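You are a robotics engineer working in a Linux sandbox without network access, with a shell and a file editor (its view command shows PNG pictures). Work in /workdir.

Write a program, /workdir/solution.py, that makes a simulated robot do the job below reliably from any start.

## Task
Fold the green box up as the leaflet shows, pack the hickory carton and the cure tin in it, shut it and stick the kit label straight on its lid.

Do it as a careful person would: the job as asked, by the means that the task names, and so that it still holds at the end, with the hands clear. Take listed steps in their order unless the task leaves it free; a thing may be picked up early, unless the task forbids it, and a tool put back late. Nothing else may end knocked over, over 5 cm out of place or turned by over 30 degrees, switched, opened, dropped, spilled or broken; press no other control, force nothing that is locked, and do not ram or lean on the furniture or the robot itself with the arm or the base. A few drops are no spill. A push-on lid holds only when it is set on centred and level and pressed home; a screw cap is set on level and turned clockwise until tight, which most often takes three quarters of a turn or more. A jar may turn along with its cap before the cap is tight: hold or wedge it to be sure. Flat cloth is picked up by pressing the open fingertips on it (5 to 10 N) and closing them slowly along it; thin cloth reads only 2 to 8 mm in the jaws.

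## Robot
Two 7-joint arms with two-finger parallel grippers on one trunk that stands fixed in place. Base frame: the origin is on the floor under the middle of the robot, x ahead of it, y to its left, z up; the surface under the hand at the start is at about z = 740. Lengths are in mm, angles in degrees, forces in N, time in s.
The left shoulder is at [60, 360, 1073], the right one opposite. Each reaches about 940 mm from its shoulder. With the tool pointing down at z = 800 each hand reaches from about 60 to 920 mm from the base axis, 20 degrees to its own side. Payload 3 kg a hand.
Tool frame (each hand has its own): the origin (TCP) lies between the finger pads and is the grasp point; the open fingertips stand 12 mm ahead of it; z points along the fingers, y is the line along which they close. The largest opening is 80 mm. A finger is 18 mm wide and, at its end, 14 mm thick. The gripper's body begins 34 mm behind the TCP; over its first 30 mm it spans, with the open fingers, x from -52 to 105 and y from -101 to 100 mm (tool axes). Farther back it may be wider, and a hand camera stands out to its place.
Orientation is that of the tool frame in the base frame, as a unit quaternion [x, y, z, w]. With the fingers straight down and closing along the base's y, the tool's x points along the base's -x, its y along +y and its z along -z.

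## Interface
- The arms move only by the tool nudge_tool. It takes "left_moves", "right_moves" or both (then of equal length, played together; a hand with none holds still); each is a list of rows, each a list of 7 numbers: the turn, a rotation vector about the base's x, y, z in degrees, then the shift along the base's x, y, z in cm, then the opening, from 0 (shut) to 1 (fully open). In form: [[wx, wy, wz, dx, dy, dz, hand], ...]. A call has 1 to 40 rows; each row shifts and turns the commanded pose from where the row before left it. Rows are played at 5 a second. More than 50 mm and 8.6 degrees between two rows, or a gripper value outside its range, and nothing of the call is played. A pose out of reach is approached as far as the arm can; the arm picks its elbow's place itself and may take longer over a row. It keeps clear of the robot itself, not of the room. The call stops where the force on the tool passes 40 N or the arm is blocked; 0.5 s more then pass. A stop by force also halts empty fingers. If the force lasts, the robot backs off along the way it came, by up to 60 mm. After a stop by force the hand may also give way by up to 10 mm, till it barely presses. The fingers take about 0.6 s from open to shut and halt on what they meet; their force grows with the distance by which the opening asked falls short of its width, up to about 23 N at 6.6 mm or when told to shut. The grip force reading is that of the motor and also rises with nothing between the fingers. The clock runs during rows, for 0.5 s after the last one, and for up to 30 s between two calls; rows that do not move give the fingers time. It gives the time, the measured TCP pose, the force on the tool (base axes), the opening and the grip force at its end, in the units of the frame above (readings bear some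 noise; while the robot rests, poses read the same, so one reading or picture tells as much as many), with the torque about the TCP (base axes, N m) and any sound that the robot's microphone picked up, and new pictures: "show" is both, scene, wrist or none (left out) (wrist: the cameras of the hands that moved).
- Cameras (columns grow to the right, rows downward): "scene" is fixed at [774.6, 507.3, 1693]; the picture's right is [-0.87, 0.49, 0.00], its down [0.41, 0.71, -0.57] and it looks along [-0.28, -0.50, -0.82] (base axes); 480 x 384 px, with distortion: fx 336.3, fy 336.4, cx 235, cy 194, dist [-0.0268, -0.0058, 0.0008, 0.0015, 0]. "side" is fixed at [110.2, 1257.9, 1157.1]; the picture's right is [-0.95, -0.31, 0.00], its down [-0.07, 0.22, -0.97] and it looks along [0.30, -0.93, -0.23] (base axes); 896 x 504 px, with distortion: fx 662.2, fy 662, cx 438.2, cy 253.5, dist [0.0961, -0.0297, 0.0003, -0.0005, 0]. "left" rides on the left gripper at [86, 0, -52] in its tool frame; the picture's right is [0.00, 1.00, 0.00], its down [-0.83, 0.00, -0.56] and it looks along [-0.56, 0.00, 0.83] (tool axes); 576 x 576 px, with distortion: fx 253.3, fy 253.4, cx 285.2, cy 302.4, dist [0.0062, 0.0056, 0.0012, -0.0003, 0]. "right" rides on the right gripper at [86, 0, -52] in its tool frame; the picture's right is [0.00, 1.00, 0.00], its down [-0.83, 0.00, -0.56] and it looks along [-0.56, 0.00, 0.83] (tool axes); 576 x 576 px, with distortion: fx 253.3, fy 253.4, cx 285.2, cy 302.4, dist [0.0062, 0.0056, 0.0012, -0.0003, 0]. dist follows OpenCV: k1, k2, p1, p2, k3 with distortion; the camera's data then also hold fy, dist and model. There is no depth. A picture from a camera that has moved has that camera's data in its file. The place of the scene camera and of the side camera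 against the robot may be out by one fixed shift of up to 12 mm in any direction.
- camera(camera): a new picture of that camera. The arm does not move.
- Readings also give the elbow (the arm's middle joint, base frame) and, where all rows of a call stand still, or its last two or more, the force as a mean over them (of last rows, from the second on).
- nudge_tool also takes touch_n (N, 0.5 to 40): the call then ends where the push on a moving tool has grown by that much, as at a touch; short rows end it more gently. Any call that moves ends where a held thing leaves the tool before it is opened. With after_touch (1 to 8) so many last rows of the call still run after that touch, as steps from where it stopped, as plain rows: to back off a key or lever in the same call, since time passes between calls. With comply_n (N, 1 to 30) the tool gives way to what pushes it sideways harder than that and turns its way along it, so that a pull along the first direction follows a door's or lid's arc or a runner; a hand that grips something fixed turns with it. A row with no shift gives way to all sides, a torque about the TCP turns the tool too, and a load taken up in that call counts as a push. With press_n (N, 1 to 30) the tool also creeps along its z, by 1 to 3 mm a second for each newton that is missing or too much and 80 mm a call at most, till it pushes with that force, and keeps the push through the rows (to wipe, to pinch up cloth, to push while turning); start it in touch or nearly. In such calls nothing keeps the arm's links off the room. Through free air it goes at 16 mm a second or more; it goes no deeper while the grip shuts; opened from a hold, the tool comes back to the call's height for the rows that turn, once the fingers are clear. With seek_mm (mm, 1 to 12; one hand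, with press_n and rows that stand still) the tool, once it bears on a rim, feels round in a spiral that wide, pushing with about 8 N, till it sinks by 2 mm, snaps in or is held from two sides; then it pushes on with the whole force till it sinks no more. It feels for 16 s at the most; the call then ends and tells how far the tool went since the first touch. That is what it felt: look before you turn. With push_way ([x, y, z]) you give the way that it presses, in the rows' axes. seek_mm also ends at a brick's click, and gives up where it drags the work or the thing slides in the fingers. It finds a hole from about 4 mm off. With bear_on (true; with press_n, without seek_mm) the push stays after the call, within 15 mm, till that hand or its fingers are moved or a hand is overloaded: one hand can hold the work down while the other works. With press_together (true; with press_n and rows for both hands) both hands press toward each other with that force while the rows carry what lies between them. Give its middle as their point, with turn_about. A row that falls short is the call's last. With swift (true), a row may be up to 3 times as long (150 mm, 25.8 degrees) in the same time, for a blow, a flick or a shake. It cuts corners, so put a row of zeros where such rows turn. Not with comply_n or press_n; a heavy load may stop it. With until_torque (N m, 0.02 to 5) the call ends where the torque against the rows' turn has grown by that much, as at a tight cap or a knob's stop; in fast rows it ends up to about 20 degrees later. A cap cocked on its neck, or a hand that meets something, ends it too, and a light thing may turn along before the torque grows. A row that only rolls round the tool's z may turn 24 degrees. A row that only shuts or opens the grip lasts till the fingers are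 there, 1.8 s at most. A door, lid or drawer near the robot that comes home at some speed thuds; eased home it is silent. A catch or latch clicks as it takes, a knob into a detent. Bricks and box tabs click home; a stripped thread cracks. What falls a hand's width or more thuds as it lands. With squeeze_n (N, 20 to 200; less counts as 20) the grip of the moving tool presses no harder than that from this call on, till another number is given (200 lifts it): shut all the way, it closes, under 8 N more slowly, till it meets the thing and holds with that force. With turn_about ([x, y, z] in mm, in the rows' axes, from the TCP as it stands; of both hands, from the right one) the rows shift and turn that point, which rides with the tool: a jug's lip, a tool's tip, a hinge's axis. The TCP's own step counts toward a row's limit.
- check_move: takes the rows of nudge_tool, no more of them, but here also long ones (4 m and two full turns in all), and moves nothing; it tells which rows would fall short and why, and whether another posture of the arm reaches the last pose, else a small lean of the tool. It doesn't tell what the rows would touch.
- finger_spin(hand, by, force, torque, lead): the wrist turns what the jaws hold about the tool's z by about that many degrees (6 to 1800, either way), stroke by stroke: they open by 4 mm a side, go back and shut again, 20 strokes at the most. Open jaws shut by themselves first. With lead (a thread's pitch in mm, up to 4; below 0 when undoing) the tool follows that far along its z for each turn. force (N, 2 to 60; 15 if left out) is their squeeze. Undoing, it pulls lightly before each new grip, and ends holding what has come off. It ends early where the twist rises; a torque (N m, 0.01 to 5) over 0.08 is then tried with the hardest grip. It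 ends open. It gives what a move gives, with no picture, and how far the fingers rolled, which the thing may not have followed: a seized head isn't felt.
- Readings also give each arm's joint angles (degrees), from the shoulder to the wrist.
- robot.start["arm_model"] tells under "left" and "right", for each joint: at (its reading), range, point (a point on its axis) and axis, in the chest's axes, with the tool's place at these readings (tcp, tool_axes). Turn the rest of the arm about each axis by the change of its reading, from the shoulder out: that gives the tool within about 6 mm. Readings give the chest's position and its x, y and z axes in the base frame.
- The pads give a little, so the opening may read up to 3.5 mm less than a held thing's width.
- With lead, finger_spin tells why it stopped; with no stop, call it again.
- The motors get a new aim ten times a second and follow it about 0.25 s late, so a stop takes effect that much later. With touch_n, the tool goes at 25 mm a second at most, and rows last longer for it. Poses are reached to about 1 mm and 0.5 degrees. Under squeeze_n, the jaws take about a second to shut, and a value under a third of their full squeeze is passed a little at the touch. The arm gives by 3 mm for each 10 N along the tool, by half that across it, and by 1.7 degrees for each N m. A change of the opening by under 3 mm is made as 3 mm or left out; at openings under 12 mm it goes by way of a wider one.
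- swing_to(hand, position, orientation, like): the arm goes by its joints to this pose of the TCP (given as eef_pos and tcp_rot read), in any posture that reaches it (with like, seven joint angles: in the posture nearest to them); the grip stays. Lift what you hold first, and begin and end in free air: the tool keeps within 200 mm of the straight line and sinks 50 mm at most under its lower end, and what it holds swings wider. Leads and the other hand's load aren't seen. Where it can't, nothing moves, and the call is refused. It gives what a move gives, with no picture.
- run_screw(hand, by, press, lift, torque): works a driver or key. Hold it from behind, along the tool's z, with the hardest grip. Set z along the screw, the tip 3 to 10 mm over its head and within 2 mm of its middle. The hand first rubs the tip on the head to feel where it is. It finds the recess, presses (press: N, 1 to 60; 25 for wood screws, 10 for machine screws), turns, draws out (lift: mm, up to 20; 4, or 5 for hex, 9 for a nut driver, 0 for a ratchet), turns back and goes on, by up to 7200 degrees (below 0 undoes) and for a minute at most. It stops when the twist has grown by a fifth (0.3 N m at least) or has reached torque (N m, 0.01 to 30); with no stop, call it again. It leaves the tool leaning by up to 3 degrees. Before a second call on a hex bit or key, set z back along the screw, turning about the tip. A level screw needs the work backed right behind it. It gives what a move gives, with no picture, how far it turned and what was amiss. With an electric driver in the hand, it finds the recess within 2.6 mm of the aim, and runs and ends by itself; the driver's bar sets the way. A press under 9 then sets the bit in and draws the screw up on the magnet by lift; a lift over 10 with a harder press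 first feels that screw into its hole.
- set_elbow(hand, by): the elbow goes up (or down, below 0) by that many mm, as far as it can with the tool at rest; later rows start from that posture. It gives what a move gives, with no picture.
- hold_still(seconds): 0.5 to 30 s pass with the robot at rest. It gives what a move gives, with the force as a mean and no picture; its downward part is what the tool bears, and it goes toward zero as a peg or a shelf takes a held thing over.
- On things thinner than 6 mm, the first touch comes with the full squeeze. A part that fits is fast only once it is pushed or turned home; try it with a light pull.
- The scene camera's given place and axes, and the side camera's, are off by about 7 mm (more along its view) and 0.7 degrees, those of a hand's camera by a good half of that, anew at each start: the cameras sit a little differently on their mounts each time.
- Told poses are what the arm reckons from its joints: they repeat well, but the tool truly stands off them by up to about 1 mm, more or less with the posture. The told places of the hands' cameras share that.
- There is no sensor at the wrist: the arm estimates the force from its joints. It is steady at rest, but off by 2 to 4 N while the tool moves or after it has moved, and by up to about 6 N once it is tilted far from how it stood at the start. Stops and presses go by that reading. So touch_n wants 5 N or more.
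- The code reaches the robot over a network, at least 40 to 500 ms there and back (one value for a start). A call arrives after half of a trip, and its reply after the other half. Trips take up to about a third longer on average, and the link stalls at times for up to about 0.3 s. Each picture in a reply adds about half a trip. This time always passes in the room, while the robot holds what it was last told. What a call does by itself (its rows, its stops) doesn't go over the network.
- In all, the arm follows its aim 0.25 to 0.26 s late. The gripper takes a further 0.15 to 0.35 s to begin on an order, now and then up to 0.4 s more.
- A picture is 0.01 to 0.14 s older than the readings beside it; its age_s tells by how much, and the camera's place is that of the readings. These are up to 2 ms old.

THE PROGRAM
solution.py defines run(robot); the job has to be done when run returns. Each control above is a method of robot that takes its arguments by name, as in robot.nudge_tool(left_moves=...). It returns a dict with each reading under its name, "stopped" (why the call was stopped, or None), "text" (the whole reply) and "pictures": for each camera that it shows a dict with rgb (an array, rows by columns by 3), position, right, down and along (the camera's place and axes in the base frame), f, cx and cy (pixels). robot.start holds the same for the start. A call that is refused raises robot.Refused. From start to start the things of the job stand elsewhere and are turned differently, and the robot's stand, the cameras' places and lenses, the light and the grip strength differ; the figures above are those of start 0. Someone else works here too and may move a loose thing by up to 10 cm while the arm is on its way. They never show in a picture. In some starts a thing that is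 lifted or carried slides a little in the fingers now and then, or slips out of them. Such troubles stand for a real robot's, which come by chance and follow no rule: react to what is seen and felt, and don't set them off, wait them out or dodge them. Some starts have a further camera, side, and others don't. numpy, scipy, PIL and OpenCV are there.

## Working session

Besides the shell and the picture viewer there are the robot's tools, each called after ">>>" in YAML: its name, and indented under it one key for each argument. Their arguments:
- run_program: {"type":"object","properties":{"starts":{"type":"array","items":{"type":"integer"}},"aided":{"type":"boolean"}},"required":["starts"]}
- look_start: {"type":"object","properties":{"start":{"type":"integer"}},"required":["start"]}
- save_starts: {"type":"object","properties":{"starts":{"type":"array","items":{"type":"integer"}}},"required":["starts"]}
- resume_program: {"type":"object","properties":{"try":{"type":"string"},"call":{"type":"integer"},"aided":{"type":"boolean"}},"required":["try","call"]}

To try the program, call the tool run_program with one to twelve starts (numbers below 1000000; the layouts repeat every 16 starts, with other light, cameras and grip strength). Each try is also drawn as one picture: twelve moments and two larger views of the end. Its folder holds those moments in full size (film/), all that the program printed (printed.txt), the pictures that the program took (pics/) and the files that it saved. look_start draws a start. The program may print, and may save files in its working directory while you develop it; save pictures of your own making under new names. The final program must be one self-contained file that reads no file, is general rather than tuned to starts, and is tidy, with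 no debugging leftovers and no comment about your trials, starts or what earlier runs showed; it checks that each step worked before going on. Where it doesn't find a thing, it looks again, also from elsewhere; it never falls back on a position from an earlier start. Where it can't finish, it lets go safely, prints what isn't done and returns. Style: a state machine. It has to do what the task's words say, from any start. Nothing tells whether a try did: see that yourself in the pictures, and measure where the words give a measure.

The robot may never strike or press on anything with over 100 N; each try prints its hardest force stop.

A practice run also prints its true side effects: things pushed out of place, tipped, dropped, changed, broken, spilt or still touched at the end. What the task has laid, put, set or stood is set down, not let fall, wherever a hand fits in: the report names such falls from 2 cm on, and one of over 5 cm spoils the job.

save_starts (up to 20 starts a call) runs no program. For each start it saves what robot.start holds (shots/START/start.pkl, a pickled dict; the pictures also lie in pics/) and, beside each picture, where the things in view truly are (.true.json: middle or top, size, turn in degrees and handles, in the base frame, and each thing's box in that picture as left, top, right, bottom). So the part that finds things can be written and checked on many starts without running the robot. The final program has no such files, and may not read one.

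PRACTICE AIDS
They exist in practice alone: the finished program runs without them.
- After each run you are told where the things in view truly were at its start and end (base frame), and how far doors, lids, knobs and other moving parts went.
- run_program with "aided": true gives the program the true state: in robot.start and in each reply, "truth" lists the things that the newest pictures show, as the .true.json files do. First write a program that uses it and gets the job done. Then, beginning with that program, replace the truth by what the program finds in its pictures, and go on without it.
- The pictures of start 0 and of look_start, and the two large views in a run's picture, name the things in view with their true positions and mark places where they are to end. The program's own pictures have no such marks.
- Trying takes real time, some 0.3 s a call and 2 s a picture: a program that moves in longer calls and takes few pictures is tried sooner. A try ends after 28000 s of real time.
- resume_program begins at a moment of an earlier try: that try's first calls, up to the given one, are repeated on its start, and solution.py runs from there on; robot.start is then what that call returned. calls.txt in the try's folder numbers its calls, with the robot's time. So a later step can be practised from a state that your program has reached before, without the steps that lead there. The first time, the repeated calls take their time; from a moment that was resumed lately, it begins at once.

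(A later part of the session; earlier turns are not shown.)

```bash
cd /workdir; cat src/a_core.py src/b_model.py
```

```text
"""Fold a roll-end mailer box, pack it, shut it and label it with two arms.

Lengths are in mm and angles in degrees. Heights count from the table top. The box frame has its
origin in the middle of the floor, u to the right, v toward the lid and z up.
"""
from collections import Counter, namedtuple
from itertools import product

import cv2
import numpy as np
from scipy import ndimage
from scipy.spatial.transform import Rotation

TABLE_Z = 740.0
LEFT, RIGHT = -1, 1
SIDES = (LEFT, RIGHT)
HAND = {LEFT: "left", RIGHT: "right"}
SHOULDER = {side: np.array([60.0, -360.0 * side]) for side in SIDES}
X, Y, Z = np.eye(3)


class Trouble(Exception):
    """A step did not go as planned; it may be tried again."""


# ---------------------------------------------------------------- geometry

def vec(*values):
    return np.array(values, float)


def sin(angle):
    return np.sin(np.radians(angle))


def cos(angle):
    return np.cos(np.radians(angle))


def wrap(angle, period=360):
    return (angle + period / 2) % period - period / 2


def unit(v):
    return v / np.maximum(np.linalg.norm(v, axis=-1, keepdims=True), 1e-9)


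def rot(axis, angle):
    return Rotation.from_rotvec(axis * angle, degrees=True)


def placed(pose, points):
    """Points of the frame pose = (x, y, yaw) in table coordinates."""
    return rot(Z, pose[2]).apply(points) + vec(pose[0], pose[1], 0)


def local(pose, points):
    """Table points in the frame pose = (x, y, yaw)."""
    return rot(Z, -pose[2]).apply(points - vec(pose[0], pose[1], 0))


def upright(heading):
    """Fingers straight down, the hand camera standing out toward heading (0 is +x or +u)."""
    return rot(Z, heading) * rot(X, 180)


TABLE = vec(0, 0, 0)
OUTWARD = upright(0)       # right hand: camera away from the box, jaws along v
FORWARD = upright(-90)     # camera before the box, jaws along u

# A waypoint: the middle of the fingertips, the tool's turn and the jaw gap. None keeps the last.
Way = namedtuple("Way", "tip turn gap", defaults=(None, None, None))
STILL = Way()


def way(tip, turn, gap=None, spot=(0, 0, 0)):
    """The waypoint that puts spot (tool axes, from the middle of the fingertips) at tip."""
    return Way(vec(*tip) - turn.apply(spot), turn, gap)


def jaws(gap):
    return Way(gap=gap)


def moved(w, *shift):
    return w._replace(tip=w.tip + vec(*shift))


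def drawn_back(w, distance):
    return w._replace(tip=w.tip - w.turn.apply(Z) * distance)


def swung(w, pivot, axis, angle):
    turn = rot(axis, angle)
    return Way(pivot + turn.apply(w.tip - pivot), turn * w.turn, w.gap)


def cornered(turn, toward):
    """Tilts the tool slightly, so that only the fingertips' corner on that side can touch the table."""
    x, y, _ = np.sign(turn.inv().apply(toward))
    return turn * rot(vec(y, -x, 0), 1.8)


def mirrored(side, w):
    """Waypoints are written for the right side of the box; this gives them for either side."""
    if side == RIGHT or w.tip is None:
        return w
    turn = np.diag([-1, 1, 1]) @ w.turn.as_matrix() @ np.diag([1, -1, 1])
    return Way(w.tip * vec(-1, 1, 1), Rotation.from_matrix(turn), w.gap)


# ---------------------------------------------------------------- arms

class Arms:
    """Both arms, moved through waypoints that are given in self.frame."""

    TIP = 12.0  # the fingertips stand this far ahead of the tool's origin
    UPPER_ARM_ROLL = 8.0

    def __init__(self, robot):
        self.robot = robot
        self.reading = robot.start
        self.frame = TABLE
        self.asked_gap = {side: min(80.0, self.gap(side)) for side in SIDES}
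        self.aim = dict.fromkeys(SIDES)
        self.clicks = 0

    def gap(self, side):
        return self.reading[HAND[side] + "_finger_gap"]

    def force(self, side):
        return rot(Z, -self.frame[2]).apply(self.reading[HAND[side] + "_force"])

    def on_table(self, side):
        turn = Rotation.from_quat(self.reading[HAND[side] + "_tcp_rot"])
        tip = vec(*self.reading[HAND[side] + "_eef_pos"]) + turn.apply(Z) * self.TIP - Z * TABLE_Z
        return Way(tip, turn, self.gap(side))

    def at(self, side):
        """Where the hand is, as a waypoint."""
        tip, turn, _ = self.on_table(side)
        return Way(local(self.frame, tip), rot(Z, -self.frame[2]) * turn)

    def _rows(self, paths, step, angle, loaded):
        """Rows for each hand, and the waypoint in table coordinates at which each ends."""
        now = {}
        for side in paths:
            start = self.aim[side] if loaded and self.aim[side] else self.on_table(side)
            now[side] = start._replace(gap=self.asked_gap[side])
        rows = {side: [] for side in paths}
        for index in range(max(map(len, paths.values()))):
            legs, count = {}, 1
            for side, path in paths.items():
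                w, old = path[min(index, len(path) - 1)], now[side]
                new = now[side] = Way(
                    old.tip if w.tip is None else placed(self.frame, w.tip),
                    old.turn if w.turn is None else rot(Z, self.frame[2]) * w.turn,
                    old.gap if w.gap is None else float(np.clip(w.gap, 0, 80)))
                shift = new.tip - old.tip - (new.turn.apply(Z) - old.turn.apply(Z)) * self.TIP
                twist = (new.turn * old.turn.inv()).as_rotvec(degrees=True)
                legs[side] = np.r_[twist, shift / 10]
                count = max(count, int(np.ceil(max(np.linalg.norm(shift) / step,
                                                   np.linalg.norm(twist) / angle))))
            for side, leg in legs.items():
                rows[side] += [[*map(float, leg / count), now[side].gap / 80]] * count
        return rows, now

    def both(self, paths, step=30, angle=7, loaded=False, giving=False, **options):
        """Play {side: waypoints} together. Gives True where the move ended at an asked touch.

        A loaded hand goes on from its last aim, not from where the load has pushed it. What is
        giving may collapse in the jaws, which ends the move early but is no trouble.
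        """
        rows, ends = self._rows(paths, step, angle, loaded)
        total = len(next(iter(rows.values())))
        self.aim.update(dict.fromkeys(paths))
        for first in range(0, total, 40):
            part = {HAND[side] + "_moves": r[first:first + 40] for side, r in rows.items()}
            extra = {k: v for k, v in options.items() if k != "show" or first + 40 >= total}
            try:
                self.reading = self.robot.nudge_tool(**part, **extra)
            except self.robot.Refused as refusal:
                raise Trouble(f"move refused: {refusal}") from refusal
            for side in paths:
                self.asked_gap[side] = 80 * part[HAND[side] + "_moves"][-1][6]
            self.clicks += self.reading["text"].count("click")
            stopped = self.reading["stopped"]
            if stopped and ("as much as was asked" in stopped or giving and "left the tool" in stopped):
                return True
            if stopped:
                raise Trouble(stopped)
            if "out of reach" in self.reading["text"]:
                if max(np.linalg.norm(self.on_table(side).tip - ends[side].tip) for side in paths) > 12:
                    raise Trouble("out of reach")
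                return False
        if "press_n" not in options:
            self.aim.update(ends)
        return False

    def one(self, side, path, **options):
        return self.both({side: path}, **options)

    def sided(self, side, path, **options):
        """Play a path that is written for the right hand with either hand, mirrored."""
        return self.one(side, [mirrored(side, w) for w in path], **options)

    def ease_in(self, side, path):
        """Go slowly where nothing should be in the way."""
        if self.one(side, path, step=5, touch_n=10):
            raise Trouble(f"the {HAND[side]} hand has met something")

    def press(self, side, force, rows=4, path=(), **options):
        self.one(side, [*path] + [STILL] * rows, press_n=force, push_way=[0, 0, -1], **options)

    def unwind(self, side, slack=20):
        """In free air: where the upper arm or the wrist has left its usual posture, bring it back."""
        hand = HAND[side]
        angles, (x, y, z) = self.reading[hand + "_joint angles"], self.reading[hand + "_eef_pos"]
        if abs(angles[2] - self.UPPER_ARM_ROLL) > slack or abs(angles[4]) > 100 or angles[5] < 0:
            bearing = side * np.degrees(np.arctan2(y - SHOULDER[side][1], x - SHOULDER[side][0]))
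            like = [bearing - self.UPPER_ARM_ROLL, 10, self.UPPER_ARM_ROLL, angles[3], 0, 50, angles[6]]
            try:
                self.reading = self.robot.swing_to(hand=hand, position=[x, y, z], like=list(map(float, like)),
                                                   orientation=self.reading[hand + "_tcp_rot"])
            except self.robot.Refused:
                return
            self.aim[side] = None


# ---------------------------------------------------------------- the box

CARD = 3.0
HALF_U, HALF_V = 108.2, 66.6   # the floor's creases
WALL_U = 105.0                 # the ears' creases, and the middle of a rolled side wall
WALL_HEIGHT = 65.0
LID_U, LID_LENGTH = 97.0, 129.4

# name: parent, a point on the crease, the way from the crease into the panel, outline when flat
MIDDLE_PANELS = {
    "floor": (None, (0, 0), (0, 1), [(108.2, -66.6), (108.2, 66.6)]),
    "front": ("floor", (0, -66.6), (0, -1), [(105, -131.6), (105, -66.6)]),
    "back": ("floor", (0, 66.6), (0, 1), [(105, 66.6), (105, 131.6)]),
    "lid": ("back", (0, 131.6), (0, 1), [(97, 131.6), (97, 261)]),
    "tuck": ("lid", (0, 261), (0, 1), [(92, 261), (92, 303), (85, 314.5), (73, 319.8)]),
}
SIDE_PANELS = {
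    "outer": ("floor", (108.2, 0), (1, 0), [(108.2, -67.5), (173.3, -67.5), (173.3, 67.5), (108.2, 67.5)]),
    "rim": ("outer", (173.3, 0), (1, 0), [(173.3, -63), (180.1, -63), (180.1, 63), (173.3, 63)]),
    "inner": ("rim", (180.1, 0), (1, 0), [(180.1, -63), (243, -60.4), (243, 60.4), (180.1, 63)]),
    "front ear": ("front", (105, 0), (1, 0), [(105, -129.3), (142, -126.6), (167, -113.5), (167, -70), (105, -70)]),
    "back ear": ("back", (105, 0), (1, 0), [(105, 70), (167, 70), (167, 113.5), (142, 126.6), (105, 129.3)]),
    "wing": ("lid", (97, 0), (1, 0), [(97, 133.5), (113, 139), (130, 153), (153, 189), (153, 235), (97, 254.7)]),
}


class Panel:
    """A convex piece of the blank, with points along its outline."""

    def __init__(self, parent, crease, outward, outline):
        self.parent = parent
        self.pivot = vec(*crease, CARD / 2)
        self.axis = np.cross(vec(*outward, 0), Z)
        self.corners = np.array([(u, v, CARD / 2) for u, v in outline])
        self.rim, self.rim_out, self.normals = outline_points(self.corners)
        self.rim_along = np.cross(Z, self.rim_out)
        self.offsets = np.sum(self.normals * self.corners, axis=1)


def outline_points(corners, spacing=7):
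    """Points along a level anticlockwise outline, their outward normals, and the sides' normals."""
    sides = np.roll(corners, -1, axis=0) - corners
    normals = unit(np.cross(sides, Z))
    points, outs = [], []
    for corner, side, normal in zip(corners, sides, normals):
        count = max(1, int(np.linalg.norm(side) / spacing))
        points += [corner + side * (k + 0.5) / count for k in range(count)]
        outs += [normal] * count
    return np.array(points), np.array(outs), normals


def build_panels():
    def flipped(outline):
        return [(-u, v) for u, v in reversed(outline)]

    panels = {name: Panel(parent, crease, outward, half + flipped(half))
              for name, (parent, crease, outward, half) in MIDDLE_PANELS.items()}
    for side in SIDES:
        for name, (parent, (u, v), _, outline) in SIDE_PANELS.items():
            panels[name, side] = Panel(parent if parent in MIDDLE_PANELS else (parent, side), (side * u, v),
                                       (side, 0), outline if side == RIGHT else flipped(outline))
    return panels


PANELS = build_panels()
SLOT = {name: 3 + k for k, name in enumerate(list(PANELS)[1:])}
RIM_OWNER = np.concatenate([np.full(len(panel.rim), SLOT.get(name, 0)) for name, panel in PANELS.items()])
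LARGE_CREASES = ["front", "back", "lid", "tuck", ("outer", LEFT), ("outer", RIGHT)]


def fold_matrix(axis, angle):
    cross = np.array([[0, -axis[2], axis[1]], [axis[2], 0, -axis[0]], [-axis[1], axis[0], 0]])
    return np.eye(3) + sin(angle) * cross + (1 - cos(angle)) * cross @ cross


class Box:
    """The box as a vector: x, y, yaw and the fold angle of each crease."""

    def __init__(self, state):
        self.state = np.array(state, float)
        self.last_seen = self.state.copy()
        self.firm = set()  # creases that the rolled walls have locked square

    @classmethod
    def flat(cls, pose):
        return cls(np.r_[pose, np.zeros(len(SLOT))])

    @property
    def pose(self):
        return self.state[:3]

    def __getitem__(self, crease):
        return self.state[SLOT[crease]]

    def __setitem__(self, crease, angle):
        self.state[SLOT[crease]] = angle

    def lock(self, side):
        self.firm |= {"front", "back"} | {(name, side) for name in SIDE_PANELS if name != "wing"}
        for crease in self.firm:
            self[crease] = 90

    def frames(self):
        """For each panel, the turn and shift that take it from the flat blank to its place."""
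        frames = {}
        for name, panel in PANELS.items():
            if panel.parent is None:
                frames[name] = fold_matrix(Z, self.state[2]), vec(*self.state[:2], 0)
            else:
                turn, shift = frames[panel.parent]
                fold = fold_matrix(panel.axis, self[name])
                frames[name] = turn @ fold, shift + turn @ (panel.pivot - fold @ panel.pivot)
        return frames

    @property
    def lid_slope(self):
        """The lid's angle over the table: 0 when flat behind the box, 180 when shut."""
        return self["back"] + self["lid"]

    def hulls(self):
        return [PANELS[name].corners @ turn.T + shift for name, (turn, shift) in self.frames().items()]

    def rims(self, eye):
        """Outline points of the faces that are turned to the eye, their normals and tangents."""
        points, outs, tangents = [], [], []
        for name, (turn, shift) in self.frames().items():
            panel = PANELS[name]
            facing = np.clip((eye - shift) @ turn[:, 2] / 20, -1, 1)
            points.append(panel.rim @ turn.T + shift + turn[:, 2] * facing * CARD / 2)
            outs.append(panel.rim_out @ turn.T)
            tangents.append(panel.rim_along @ turn.T)
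        return np.vstack(points), np.vstack(outs), np.vstack(tangents)

    def contrast(self, view, points, outs, tangents):
        """The image to search, the points with no card behind them, and those with card far behind."""
        distance = np.linalg.norm(points - view.eye, axis=1)
        across = unit(np.cross(points - view.eye, tangents))
        across *= (np.sign(np.sum(across * outs, axis=1)) * np.maximum(distance / 100, 4))[:, None]
        shows = self.depth(view.eye, unit(points - outs - view.eye)) > distance - 5
        beyond = self.depth(view.eye, unit(points + across - view.eye))
        return view.greenness, shows & np.isinf(beyond), shows & (beyond > distance + 10)

    def depth(self, eye, rays):
        """How far each ray goes before it meets the card."""
        nearest = np.full(len(rays), np.inf)
        for name, (turn, shift) in self.frames().items():
            panel = PANELS[name]
            origin, along = (eye - shift) @ turn, rays @ turn
            slope = np.where(np.abs(along[:, 2]) < 1e-6, 1e-6, along[:, 2])
            for face in (0, CARD):
                reach = (face - origin[2]) / slope
                spots = origin + along * reach[:, None]
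                inside = (spots @ panel.normals.T < panel.offsets + 1.3).all(axis=1)
                nearest = np.where(inside & (reach > 0), np.minimum(nearest, reach), nearest)
        return nearest


# ---------------------------------------------------------------- the other things

def block(xs, ys, zs):
    return np.array([(x, y, z) for x in xs for y in ys for z in zs], float)


def slab(length, width, bottom, top):
    return block((-length / 2, length / 2), (-width / 2, width / 2), (bottom, top))


def is_pink(view):
    red, green, blue = np.moveaxis(view.rgb, 2, 0)
    return (red - green > 4 + 0.07 * red) & (blue - green > -0.25 * (red - green)) & (green > 0.4 * red)


def is_orange(view):
    red, green, blue = np.moveaxis(view.rgb, 2, 0)
    return (red - blue > 6 + 0.3 * red) & (np.abs((red + blue) / 2 - green) < 0.25 * (red - blue))


Item = namedtuple("Item", "name size colour")
CARTON = Item("hickory carton", (110, 52, 21), is_orange)
TIN = Item("cure tin", (90, 54, 21), is_pink)
ITEMS = (CARTON, TIN)

# How an item lies: its pose, and its length, width and height that way up.
Lie = namedtuple("Lie", "pose size")

LABEL_WIDTH, LABEL_LENGTH = 76.0, 114.0
FEEDER_HEIGHT = 75.0
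FEEDER = block((-60, 60), (-33, 85), (0, FEEDER_HEIGHT))  # in the label's frame; the label juts out toward -y


class Label:
    """The label lying level: x, y, yaw and height. Its long side runs along its own y."""

    RIM, OUTS, _ = outline_points(block((-1, 1), (-1, 1), [0])[[0, 2, 3, 1]] * vec(LABEL_WIDTH, LABEL_LENGTH, 0) / 2, 4)

    def __init__(self, pose, height):
        self.state = np.r_[pose, height]

    @property
    def pose(self):
        return self.state[:3]

    def rims(self, _eye):
        outs = rot(Z, self.state[2]).apply(self.OUTS)
        return placed(self.pose, self.RIM) + Z * self.state[3], outs, np.cross(Z, outs)

    def contrast(self, view, points, outs, _tangents):
        beside = view.sample(view.light, view.project(points + 7 * outs)[None])[0]
        dark = beside < 0.6 * view.table_light
        return view.light, dark, np.zeros_like(dark)
```

```bash
cd /workdir; cat src/e_folds.py
```

```text
# ---------------------------------------------------------------- moves on the box, in its own frame

FRONT_CREASE = vec(0, -HALF_V, CARD / 2)
BACK_CREASE = vec(0, HALF_V, CARD / 2)
LID_CREASE = BACK_CREASE + Z * WALL_HEIGHT
ROLL_V = -28.0  # where a side wall is rolled, clear of the upright lid
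FLOOR_HOLD = (-40, 32), rot(X, -40) * FORWARD, 26  # spot, turn and force of the hand that pins the floor


def lean(angle, toward=0):
    """Tips the top of the tool toward a heading."""
    return rot(rot(Z, toward).apply(Y), angle)


def ray(angle):
    """The direction at an angle over the table, from +v toward -v."""
    return vec(0, cos(angle), sin(angle))


def hold_down(arms, side, spot, turn, force):
    """Pin the card to the table with the open fingertips."""
    arms.one(side, [way((*spot, 14), turn, 80)], step=45)
    if not arms.one(side, [way((*spot, -5), turn, 80)], step=2, touch_n=5):
        raise Trouble("no card under the fingers")
    arms.press(side, force, rows=5, bear_on=True)


def pinch(arms, side, thickest=8):
    arms.one(side, [jaws(0)] * 2)
    if not 0.8 < arms.gap(side) < thickest:
        raise Trouble(f"the {HAND[side]} hand has {arms.gap(side):.1f} mm in its jaws")


def unpinch(arms, side, *shifts):
    """Open the jaws, draw the hand back and then shift it, with u counted toward its own side."""
    clear = drawn_back(arms.at(side), 45)
    arms.one(side, [jaws(45)] * 3 + [clear] + [moved(clear, side * u, v, z) for u, v, z in shifts])


def leave_front_wall(arms, side):
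    unpinch(arms, side, (0, -35, 15), (150, -35, 45))


def leave_tuck(arms, side):
    unpinch(arms, side, (200, 0, 40))


def pinch_front_wall(arms, side, angle, u=60, tilt=10):
    """Take the front wall from above and stand it upright. Gives the grip."""
    grip = way((u, -HALF_V, 42), lean(tilt) * OUTWARD, 56)
    wall = -HALF_V - 42 * cos(angle) / 2
    arms.sided(side, [way((200, -100, 240), grip.turn, 56), way((u + 15, -100, 140), grip.turn),
                      way((u, wall - 2, 82), grip.turn)], step=35)
    arms.ease_in(side, [mirrored(side, way((u, wall, 42), grip.turn))])
    arms.sided(side, [grip])
    pinch(arms, side)
    return mirrored(side, grip._replace(gap=0))


def carry_box(arms, side, grip, pose):
    """Slide the pinched box to a pose, which becomes the frame."""
    arms.one(side, [moved(grip, 0, 0, 4)], step=4)
    arms.frame = pose
    arms.one(side, [moved(grip, 0, 0, 4)], step=15, angle=4)
    arms.one(side, [grip], step=2)


def prise_front_wall(arms, angle):
    """Push a corner of the fingers against the edge of the low wall and lift the wall by friction.

    Gives the v of the wall's crease, for the blank slides a little.
    """
    turn, toe, u, crease = cornered(rot(Z, 20) * FORWARD, Y), vec(-9, -14, 0), 12, -HALF_V

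    def on_edge(wall, radius):
        spot = vec(u, crease, table - 5 * (angle > 0)) + radius * ray(180 - wall)
        return way((*spot[:2], max(spot[2], table)), turn, spot=toe)

    def toe_now():
        return arms.at(RIGHT).tip + turn.apply(toe)

    arms.one(RIGHT, [way((u, -45, 70), turn, 0), way((u, -45, 9), turn)], step=45)
    arms.one(RIGHT, [way((u, -45, 4.2), turn)], step=4)
    arms.press(RIGHT, 6)
    table = toe_now()[2] - CARD - 0.4
    arms.one(RIGHT, [way((u, v, 12 + 90 * sin(angle)), turn, spot=toe) for v in (-35, -140)])
    hold_down(arms, LEFT, *FLOOR_HOLD)
    for _ in range(3):
        radius = WALL_HEIGHT - 5
        arms.one(RIGHT, [on_edge(angle, radius + 14), STILL], step=5)
        idle = arms.force(RIGHT)[1]
        for _ in range(6):
            arms.one(RIGHT, [on_edge(angle, radius), STILL], step=4, loaded=True)
            push = idle - arms.force(RIGHT)[1]
            if push > 7:
                break
            radius -= max(1.5, 0.7 * (8 - push))
        shift = toe_now()[1] + WALL_HEIGHT * cos(angle) - crease
        crease, radius = crease + shift, radius + shift
        arms.one(RIGHT, [on_edge(wall, radius) for wall in (1, 2, 3, 4, 5.5, 7, *range(9, 46, 3)) if wall > angle],
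                 step=4, loaded=True)
        if idle - arms.force(RIGHT)[1] > 3.5:
            arms.one(RIGHT, [on_edge(wall, radius) for wall in range(49, 66, 4)] + [on_edge(55, 85)], step=6, loaded=True)
            return crease
        arms.one(RIGHT, [way((u, crease - 80, z), turn, spot=toe) for z in (45, 12)], step=15)
    raise Trouble("the front wall does not come up")


def fold_front_wall(arms, angle):
    """The left hand pins the floor; the right one bends the front wall far past upright."""
    def behind(wall, off=0):
        edge = vec(55, crease, CARD / 2) + (WALL_HEIGHT + off) * ray(180 - wall) + CARD / 2 * ray(270 - wall)
        turn = rot(X, np.interp(wall, (70, 130), (20, 28))) * FORWARD
        return way(edge - 10.5 * ray(180 - max(wall, 70)), turn, 0, (-9, 0, 0))

    holder, crease = FLOOR_HOLD[1], -HALF_V
    arms.both({LEFT: [way((-130, 60, 240), FORWARD, 80), way((-70, 65, 110), holder)],
               RIGHT: [way((150, -60, 240), FORWARD, 0), way((30, -90, 110), rot(Z, 20) * FORWARD)]}, step=45)
    if angle < 16:
        crease = prise_front_wall(arms, angle * (angle > 5))
    else:
        hold_down(arms, LEFT, *FLOOR_HOLD)
    arms.one(RIGHT, [behind(45, 35), behind(13, 25)], step=15)
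    arms.one(RIGHT, [behind(17)] + [behind(wall) for wall in range(23, 133, 6)], step=7, loaded=True)
    for wall in (145, 151, 156, 160, 163, 166, 169, 172, 175):
        arms.one(RIGHT, [behind(wall), STILL], step=10, loaded=True)
        if np.linalg.norm(arms.force(RIGHT)) > 19:
            break
    arms.one(RIGHT, [behind(wall) for wall in range(130, 69, -12)] + [behind(70, 65)], step=15)
    arms.one(LEFT, [way((-60, 50, 110), holder), way((-150, 40, 200), FORWARD)], step=40)


def crease_back_wall(arms, grip):
    """The left hand pins the lid; the right one lifts the floor by the front wall, about the back crease."""
    def lifted(angle):
        return swung(swung(grip, FRONT_CREASE, X, min(0.75 * angle, 44)), BACK_CREASE, X, -angle)

    holder = lean(17, 180) * upright(180)
    arms.one(LEFT, [way((-70, 215, 110), holder, 80)], step=40)
    hold_down(arms, LEFT, (-70, 215), holder, 21)
    arms.one(RIGHT, [lifted(angle) for angle in np.linspace(0, 77, 19)[1:]], step=14, loaded=True)
    arms.one(RIGHT, [lifted(angle) for angle in range(72, 39, -6)], step=20, loaded=True)
    arms.one(LEFT, [way((-75, 215, 40), holder), way((-220, 210, 170), holder)], step=40)
    arms.one(RIGHT, [lifted(angle) for angle in range(36, -1, -6)], step=20, loaded=True)
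    leave_front_wall(arms, RIGHT)


def fold_back_wall(arms, slope):
    """The right hand pins a side flap; the left one draws the lid over by its far edge."""
    def behind(angle):
        turn = rot(X, np.interp(angle, (45, 80), (10, 0))) * FORWARD
        overlap = np.interp(angle, (35, 90), (34, 24))
        spot = vec(-20, HALF_V, 0) + 252 * ray(angle) - overlap * (Z if angle < 90 else ray(angle))
        return way(spot, turn, 0, (9, 0, 0))

    holder = lean(12) * OUTWARD
    start = moved(behind(slope), 0, 25, 0)
    arms.both({LEFT: [way((-150, 120, 330), FORWARD, 0), moved(start, 0, -10, 75)],
               RIGHT: [way((222, 0, 130), holder, 80)]}, step=45)
    hold_down(arms, RIGHT, (222, 0), holder, 20)
    arms.one(LEFT, [start, behind(slope)], step=20)
    arms.one(LEFT, [behind(angle) for angle in np.linspace(slope, 156, 24)[1:]], step=28, loaded=True)
    arms.one(LEFT, [behind(angle) for angle in range(145, 49, -8)] + [moved(behind(49), 0, 0, 110)], step=36)
    arms.one(RIGHT, [way((230, 0, 120), holder)], step=40)


def fold_back_ear(arms, side, wall):
    """One finger goes behind the ear and takes it in, past its place."""
    def behind(ear, off=0):
        tilt = wall if off else np.interp(ear, (0, 90, 150), (min(wall + 14, 90), wall, 39))
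        spot = BACK_CREASE + WALL_U * X + rot(X, tilt).apply(42 * Y + rot(Y, -ear).apply((50, 0, -10 - off)))
        leaning = lean(np.interp(ear, (50, 110), (35, 24)), np.interp(ear, (30, 95), (0, -30)))
        return way(spot, leaning * upright(np.interp(ear, (5, 95), (0, -90))), 70, (0, -42, 0))

    start = behind(0, 14)
    arms.sided(side, [moved(start, 45, 0, 130), moved(start, 45, 0, 20), start], step=35)
    arms.sided(side, [behind(ear) for ear in range(10, 161, 10)], step=15, angle=8.5, loaded=True)
    arms.sided(side, [behind(ear) for ear in range(135, 78, -14)] + [moved(behind(80), 25, -15, 60)], step=20)


def fold_front_ear(arms, side):
    def before(ear, off=0):
        normal = rot(Z, ear).apply(-Y)
        spot = vec(WALL_U, -HALF_V, 42) + rot(Z, ear).apply(46 * X)
        return way(spot + normal * (CARD / 2 + finger_extent(FORWARD, normal) + off), lean(12) * FORWARD, 0)

    start = before(-40, 8)
    arms.sided(side, [moved(start, 20, 0, 75), moved(start, 0, 0, 45), start], step=35)
    arms.sided(side, [before(ear) for ear in range(-30, 161, 10)], step=15, loaded=True)
    arms.sided(side, [before(ear) for ear in range(144, 79, -16)] + [moved(before(80), 30, 0, 80)], step=25)


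def raise_side_flap(arms, side, grip, wall_is_loose):
    """The other hand tips the box by the front wall, so that a finger gets under the flap and creases it."""
    def under(u, v, z, tilt=40):
        return way((u, v, z), lean(tilt) * FORWARD, 80, (0, -40, 0))

    def swing(angle):
        return under(HALF_U + 118 * cos(angle), np.interp(angle, (20, 70), (-35, -5)), CARD / 2 + 118 * sin(angle),
                     np.interp(angle, (20, 90), (40, 15)))

    arms.sided(side, [under(275, -35, 130), under(275, -35, 14)], step=35)
    tipped = swung(swung(grip, FRONT_CREASE, X, 24 * wall_is_loose), HALF_V * Y, X, -24)
    arms.one(-side, [tipped], step=15)
    arms.sided(side, [under(226, -35, 14)], step=15)
    arms.one(-side, [grip], step=10)
    arms.press(-side, 10, bear_on=True)
    arms.sided(side, [swing(angle) for angle in range(14, 95, 8)], step=20, loaded=True)
    arms.sided(side, [swing(angle) for angle in range(85, 39, -9)] + [moved(swing(40), 30, 0, 70)], step=25)


def astride_wall(u, z, tilt, gap):
    """The jaws astride a side wall, the outer finger's inner face at u."""
    return way((u, ROLL_V, z), lean(tilt) * FORWARD, gap, (0, -gap / 2, 0))


def behind_flap(u, z):
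    """The back of the inner finger at (u, z)."""
    return way((u, ROLL_V, z), lean(14) * FORWARD, 42, (0, 35, 0))


def over_wall(angle):
    """Behind the inner wall where it stands at an angle over the side wall's top."""
    radius = np.interp(angle, (20, 80), (42, 48))
    return behind_flap(104 - radius * cos(angle), 68 + radius * sin(angle))


def curl_side_flap(arms, side, slope):
    """Push the sloping flap up with the back of a finger, and begin to roll its end over the ears."""
    def up(angle):
        radius = np.interp(angle, (30, 70), (123, 114))
        return behind_flap(HALF_U + radius * cos(angle), CARD / 2 + radius * sin(angle))

    start = up(min(slope, 38) - 8)
    arms.sided(side, [behind_flap(255, 170), behind_flap(255, start.tip[2] + 8), moved(start, 14, 0, 0)], step=35)
    arms.sided(side, [up(angle) for angle in np.linspace(min(slope, 38) - 8, 90, 10)], step=16, loaded=True)
    arms.sided(side, [over_wall(angle) for angle in (80, 70, 60, 50, 40)], step=10, loaded=True)


def gather_side_flap(arms, side):
    """Draw a flap that is curled already, but has sprung open, back over the ears."""
    arms.sided(side, [behind_flap(245, 170), behind_flap(125, 130), behind_flap(125, 90)], step=35)
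    arms.sided(side, [behind_flap(118, 68), behind_flap(90, 66), behind_flap(66, 66)], step=8, loaded=True)


def seat_side_wall(arms, side):
    """Close the jaws on the curled flap and press it down. Gives True where its tabs are home."""
    def play(*keys):
        arms.sided(side, [w for key in keys for w in (astride_wall(*key), STILL)], step=6, loaded=True, giving=True)

    arms.sided(side, [over_wall(20), over_wall(12), astride_wall(112, 45, 10, 42), astride_wall(112, 34, 0, 42)],
               step=7, loaded=True)
    clicks = arms.clicks
    for outer in (110, 111.5, 108.5, 110):
        # Leaning inward, the inner finger lifts the wall, so that its tabs ride over the floor.
        play((113, 30, -8, 32), (113, 30, -10, 24), (113, 30, -10, 19), (112, 30, -8, 14))
        play((outer + 1, 30, -4, 10), (outer, 28, 0, 10))
        if arms.gap(side) < 11:
            arms.press(side, 22, rows=8, giving=True)
            play((outer + 2, arms.at(side).tip[2] + 5, 0, 14))
            arms.press(side, 16, rows=6, giving=True)
            if arms.clicks > clicks or 19 < arms.at(side).tip[2] < 22.4:
                return True
    return False


def leave_side_wall(arms, side):
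    arms.one(side, [moved(arms.at(side), 0, 0, 10)] + [jaws(28)] * 2, giving=True)
    arms.sided(side, [astride_wall(119, 100, 0, 28), way((220, -40, 170), FORWARD)])


def on_tuck(back, slope, tuck, gap, u=0):
    """Astride the tuck flap, for given angles of the back wall, the lid over the table and the tuck."""
    spot = BACK_CREASE + u * X + WALL_HEIGHT * ray(back) + LID_LENGTH * ray(slope) + 34 * ray(slope + tuck)
    return way(spot, rot(X, max(slope + tuck, 72) - 90) * OUTWARD, gap)


def hold_by_tuck(arms, side, box, back, slope, u=0):
    """Pinch the tuck, bring the back wall and the lid to the given angles and lean on them."""
    now, goal = vec(box["back"], box.lid_slope, box["tuck"]), vec(back, slope, 0)
    start = on_tuck(*now, 64, u)
    above = drawn_back(start, 50)
    arms.sided(side, [way((220, 40, 310), OUTWARD, 64), way((u + 40, above.tip[1] - 20, 290), above.turn), above, start],
               step=35)
    pinch(arms, side)
    steps = int(np.abs(goal - now).max() / 5) + 2
    arms.sided(side, [on_tuck(*angles, 0, u) for angles in np.linspace(now, goal, steps)[1:]], step=15)
    arms.press(side, 7, bear_on=True)


def fold_wing(arms, side, slope):
    """Hook the wing, take it round to the lid's inner face and squeeze it flat there."""
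    tilt = rot(X, slope - 90)

    def hooked(wing):
        radius, finger = (46, 49) if wing < 90 else (np.interp(wing, (90, 120), (32, 44)), 35)
        spot = LID_CREASE + LID_U * X + tilt.apply(rot(Z, -wing).apply((radius, CARD / 2, 76)))
        return way(spot, tilt * lean(np.interp(wing, (60, 120), (55, 74))) * OUTWARD, 70, (0, finger, 0))

    def astride(u, gap):
        return way(LID_CREASE + LID_U * X + tilt.apply((u, -2, 76)), hooked(128).turn, gap)

    start, clear = hooked(-14), way((260, 40, 280), OUTWARD)
    arms.sided(side, [clear, moved(start, 70, 0, 50), moved(start, 40, 0, 0), start], step=35, angle=8.5)
    arms.sided(side, [hooked(wing) for wing in (0, 15, 30, 45, 60, 75, 89, 100, 114, 128)], step=12, loaded=True)
    for gap in (40, 22, 11):
        arms.sided(side, [astride(-27, gap), STILL, STILL], step=12, loaded=True)
    arms.sided(side, [astride(-27, 60), STILL, STILL, astride(20, 60), astride(80, 60)], step=12)
    arms.sided(side, [clear], step=35, angle=8.5)


def fold_tuck(arms, side, u):
    """With the tuck in the jaws, lay the lid back under it until the crease is bent past square."""
    arms.sided(side, [on_tuck(90, 88 - 66 * t, 106 * t, 0, u) for t in np.linspace(0, 1, 21)[1:]], step=20, loaded=True)
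    arms.sided(side, [on_tuck(90, 22 + 43 * t, 106 - 56 * min(1, 1.3 * t), 0, u) for t in np.linspace(0, 1, 9)[1:]],
               step=20, loaded=True)


def shut_lid(arms, slope, tuck):
    """The left hand bends the tuck under and steers it in behind the front wall; the right one backs the box."""
    def driving(lid, flap, tilt, gap=None):
        corner, turn = LID_CREASE + LID_LENGTH * ray(lid), rot(X, tilt) * OUTWARD
        outer = corner + CARD / 2 * ray(lid + flap - 90)
        if gap is None:
            normal = ray(lid - 90)
            gap = (corner + CARD / 2 * normal - outer - 35 * ray(lid + flap)) @ normal / (ray(tilt) @ normal)
        extra = 14 if lid + flap < 179 + tilt else 0
        return way(outer + (35 + extra) * ray(lid + flap), turn, gap, (0, gap / 2 + extra, 0))

    def drive(old, new, steps):
        arms.sided(LEFT, [driving(*key) for key in np.linspace(old, new, steps + 1)[1:]], step=8, loaded=True)

    def on_lid(lid, gap, tilt):
        spot = LID_CREASE + 86 * ray(lid) + CARD / 2 * ray(lid - 90)
        return way(spot, rot(X, tilt) * OUTWARD, gap, (0, -gap / 2, 0))

    backstop = rot(Y, 20) * rot(X, -32) * upright(90)
    start = driving(slope, tuck - 15, 0, 70)
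    arms.one(RIGHT, [way((330, 60, 200), upright(45), 80)], step=35)
    arms.sided(LEFT, [way((200, 20, 320), OUTWARD, 70), moved(start, 0, 0, 45), start], step=35)
    drive((slope, tuck - 15, 0, 70), (slope, tuck, 0, 70), 2)
    drive((slope, tuck, 0, 70), (88, tuck + 10, 0, 70), 5)
    drive((88, tuck + 10, 0, 70), (100, 78, 0, 70), 5)
    drive((100, 80, 0, 70), (122, 88, 12, 70), 5)
    arms.one(RIGHT, [way(spot, backstop) for spot in ((190, 105, 130), (100, 105, 70), (20, 100, 42), (20, 75, 42))])
    drive((122, 88, 12, 70), (130, 95, 15, 56), 4)
    drive((130, 95, 15), (140, 115, 20), 5)
    drive((140, 115, 20), (149, 115, 25), 3)
    drive((149, 115, 25), (157, 115, 28), 3)
    drive((157, 115, 28), (164, 110, 28), 3)
    arms.sided(LEFT, [on_lid(*key) for key in np.linspace((165, 52, 28), (167, 70, 24), 5)], step=8, loaded=True)
    arms.sided(LEFT, [on_lid(171, 70, 20), on_lid(175, 70, 16), on_lid(179, 70, 12)], step=6, loaded=True)
    arms.one(RIGHT, [way((20, 100, 45), backstop), way((190, 105, 130), backstop), way((260, 60, 220), upright(45))])
    arms.press(LEFT, 12, rows=8)
    arms.sided(LEFT, [way((0, -75, 120), OUTWARD), way((60, -75, 200), OUTWARD)], step=20)


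# ---------------------------------------------------------------- moves with the other things

ITEM_GRIP = lean(-8) * OUTWARD
LABEL_SPOT = vec(19, 0, WALL_HEIGHT + CARD)  # where the leaflet shows it, in the box frame


def label_hand(label):
    """The hand that gets at the label's free end, and its turn: leaning to its own side if that is far."""
    distance = {side: np.linalg.norm(placed(label.pose, -26 * Y)[:2] - SHOULDER[side]) for side in SIDES}
    side = RIGHT if distance[RIGHT] > 355 else LEFT
    return side, lean(np.clip((distance[side] - 750) / 2.5, 0, 30)) * OUTWARD


def peel_label(arms, side, turn):
    """In the label's frame: bend its free end up with one finger, pinch it and peel it off its backing."""
    def astride(v, z, gap=80):
        return way((0, v, z), rot(X, 13) * turn, gap, (0, gap / 2, 0))

    arms.sided(side, [astride(-68, 130), astride(-68, 90)])
    arms.ease_in(side, [mirrored(side, astride(v, 63)) for v in (-68, -56)])
    arms.sided(side, [astride(*spot) for spot in ((-53, 65), (-49, 69), (-44, 74), (-39, 79), (-33, 84), (-28, 87))], step=3)
    arms.sided(side, [astride(-28, 87, gap) for gap in (72, 64, 56, 48, 40, 32, 24, 16, 8, 0, 0)])
    arms.sided(side, [astride(-24, 104, 0)], step=4)
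    arms.sided(side, [astride(-12, 140, 0)], step=6)
    arms.sided(side, [astride(0, 180, 0), way((-30, 0, 205), turn)], step=10)


def press_on_lid(arms, side, v, turn, gap, stay=False):
    """Press the label on the lid with the fingertips."""
    u = LABEL_SPOT[0]
    arms.one(side, [way((u, v, 85), turn, gap), STILL, way((u, v, 73), turn)], step=25)
    if not arms.one(side, [way((u, v, 56), turn)], step=3, touch_n=6):
        raise Trouble("no lid under the fingers")
    arms.press(side, 10, bear_on=stay)
    if not stay:
        arms.one(side, [way((u, v, 85), turn)], step=15)


def lay_label(arms, side, turn, free_length):
    """Set the label's far edge on the lid, have the other hand press it there and slide out from under it."""
    straight, presser = mirrored(side, way((0, 0, 0), turn)).turn, rot(X, -26) * upright(90)
    turn, edge = rot(X, 45) * straight, LABEL_SPOT + Y * LABEL_LENGTH / 2

    def lowered(angle, short=0):
        return way(edge + (free_length - short) * ray(180 - angle), turn, 0)

    arms.one(side, [way((edge[0], 0, 220), straight), moved(lowered(52, -2), 0, 0, 30)], step=20)
    arms.one(-side, [way((-side * 210, 90, 220), upright(90 + 45 * side), 0), way((edge[0], 90, 125), presser)], step=40)
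    arms.one(side, [lowered(52, -2)], step=6)
    arms.one(side, [lowered(45), lowered(38), lowered(30, 0.5), lowered(22, 1), lowered(17, 2), lowered(12, 3)], step=4)
    press_on_lid(arms, -side, 42, presser, 0, stay=True)
    arms.one(side, [jaws(20)] * 3)
    arms.one(side, [way((edge[0], -36, 86), turn), way((edge[0], -75, 88), turn)], step=3)
    arms.one(side, [way((edge[0], -90, 130), turn), way((side * 110, -70, 220), upright(90 - 90 * side)),
                    way((side * 280, 20, 260), upright(90 - 90 * side))])
    arms.one(-side, [moved(arms.at(-side), 0, 0, 20)])
    for v, gap in ((45, 40), (22, 20), (0, 40), (-22, 20), (-45, 40)):
        press_on_lid(arms, -side, v, upright(90), gap)
```

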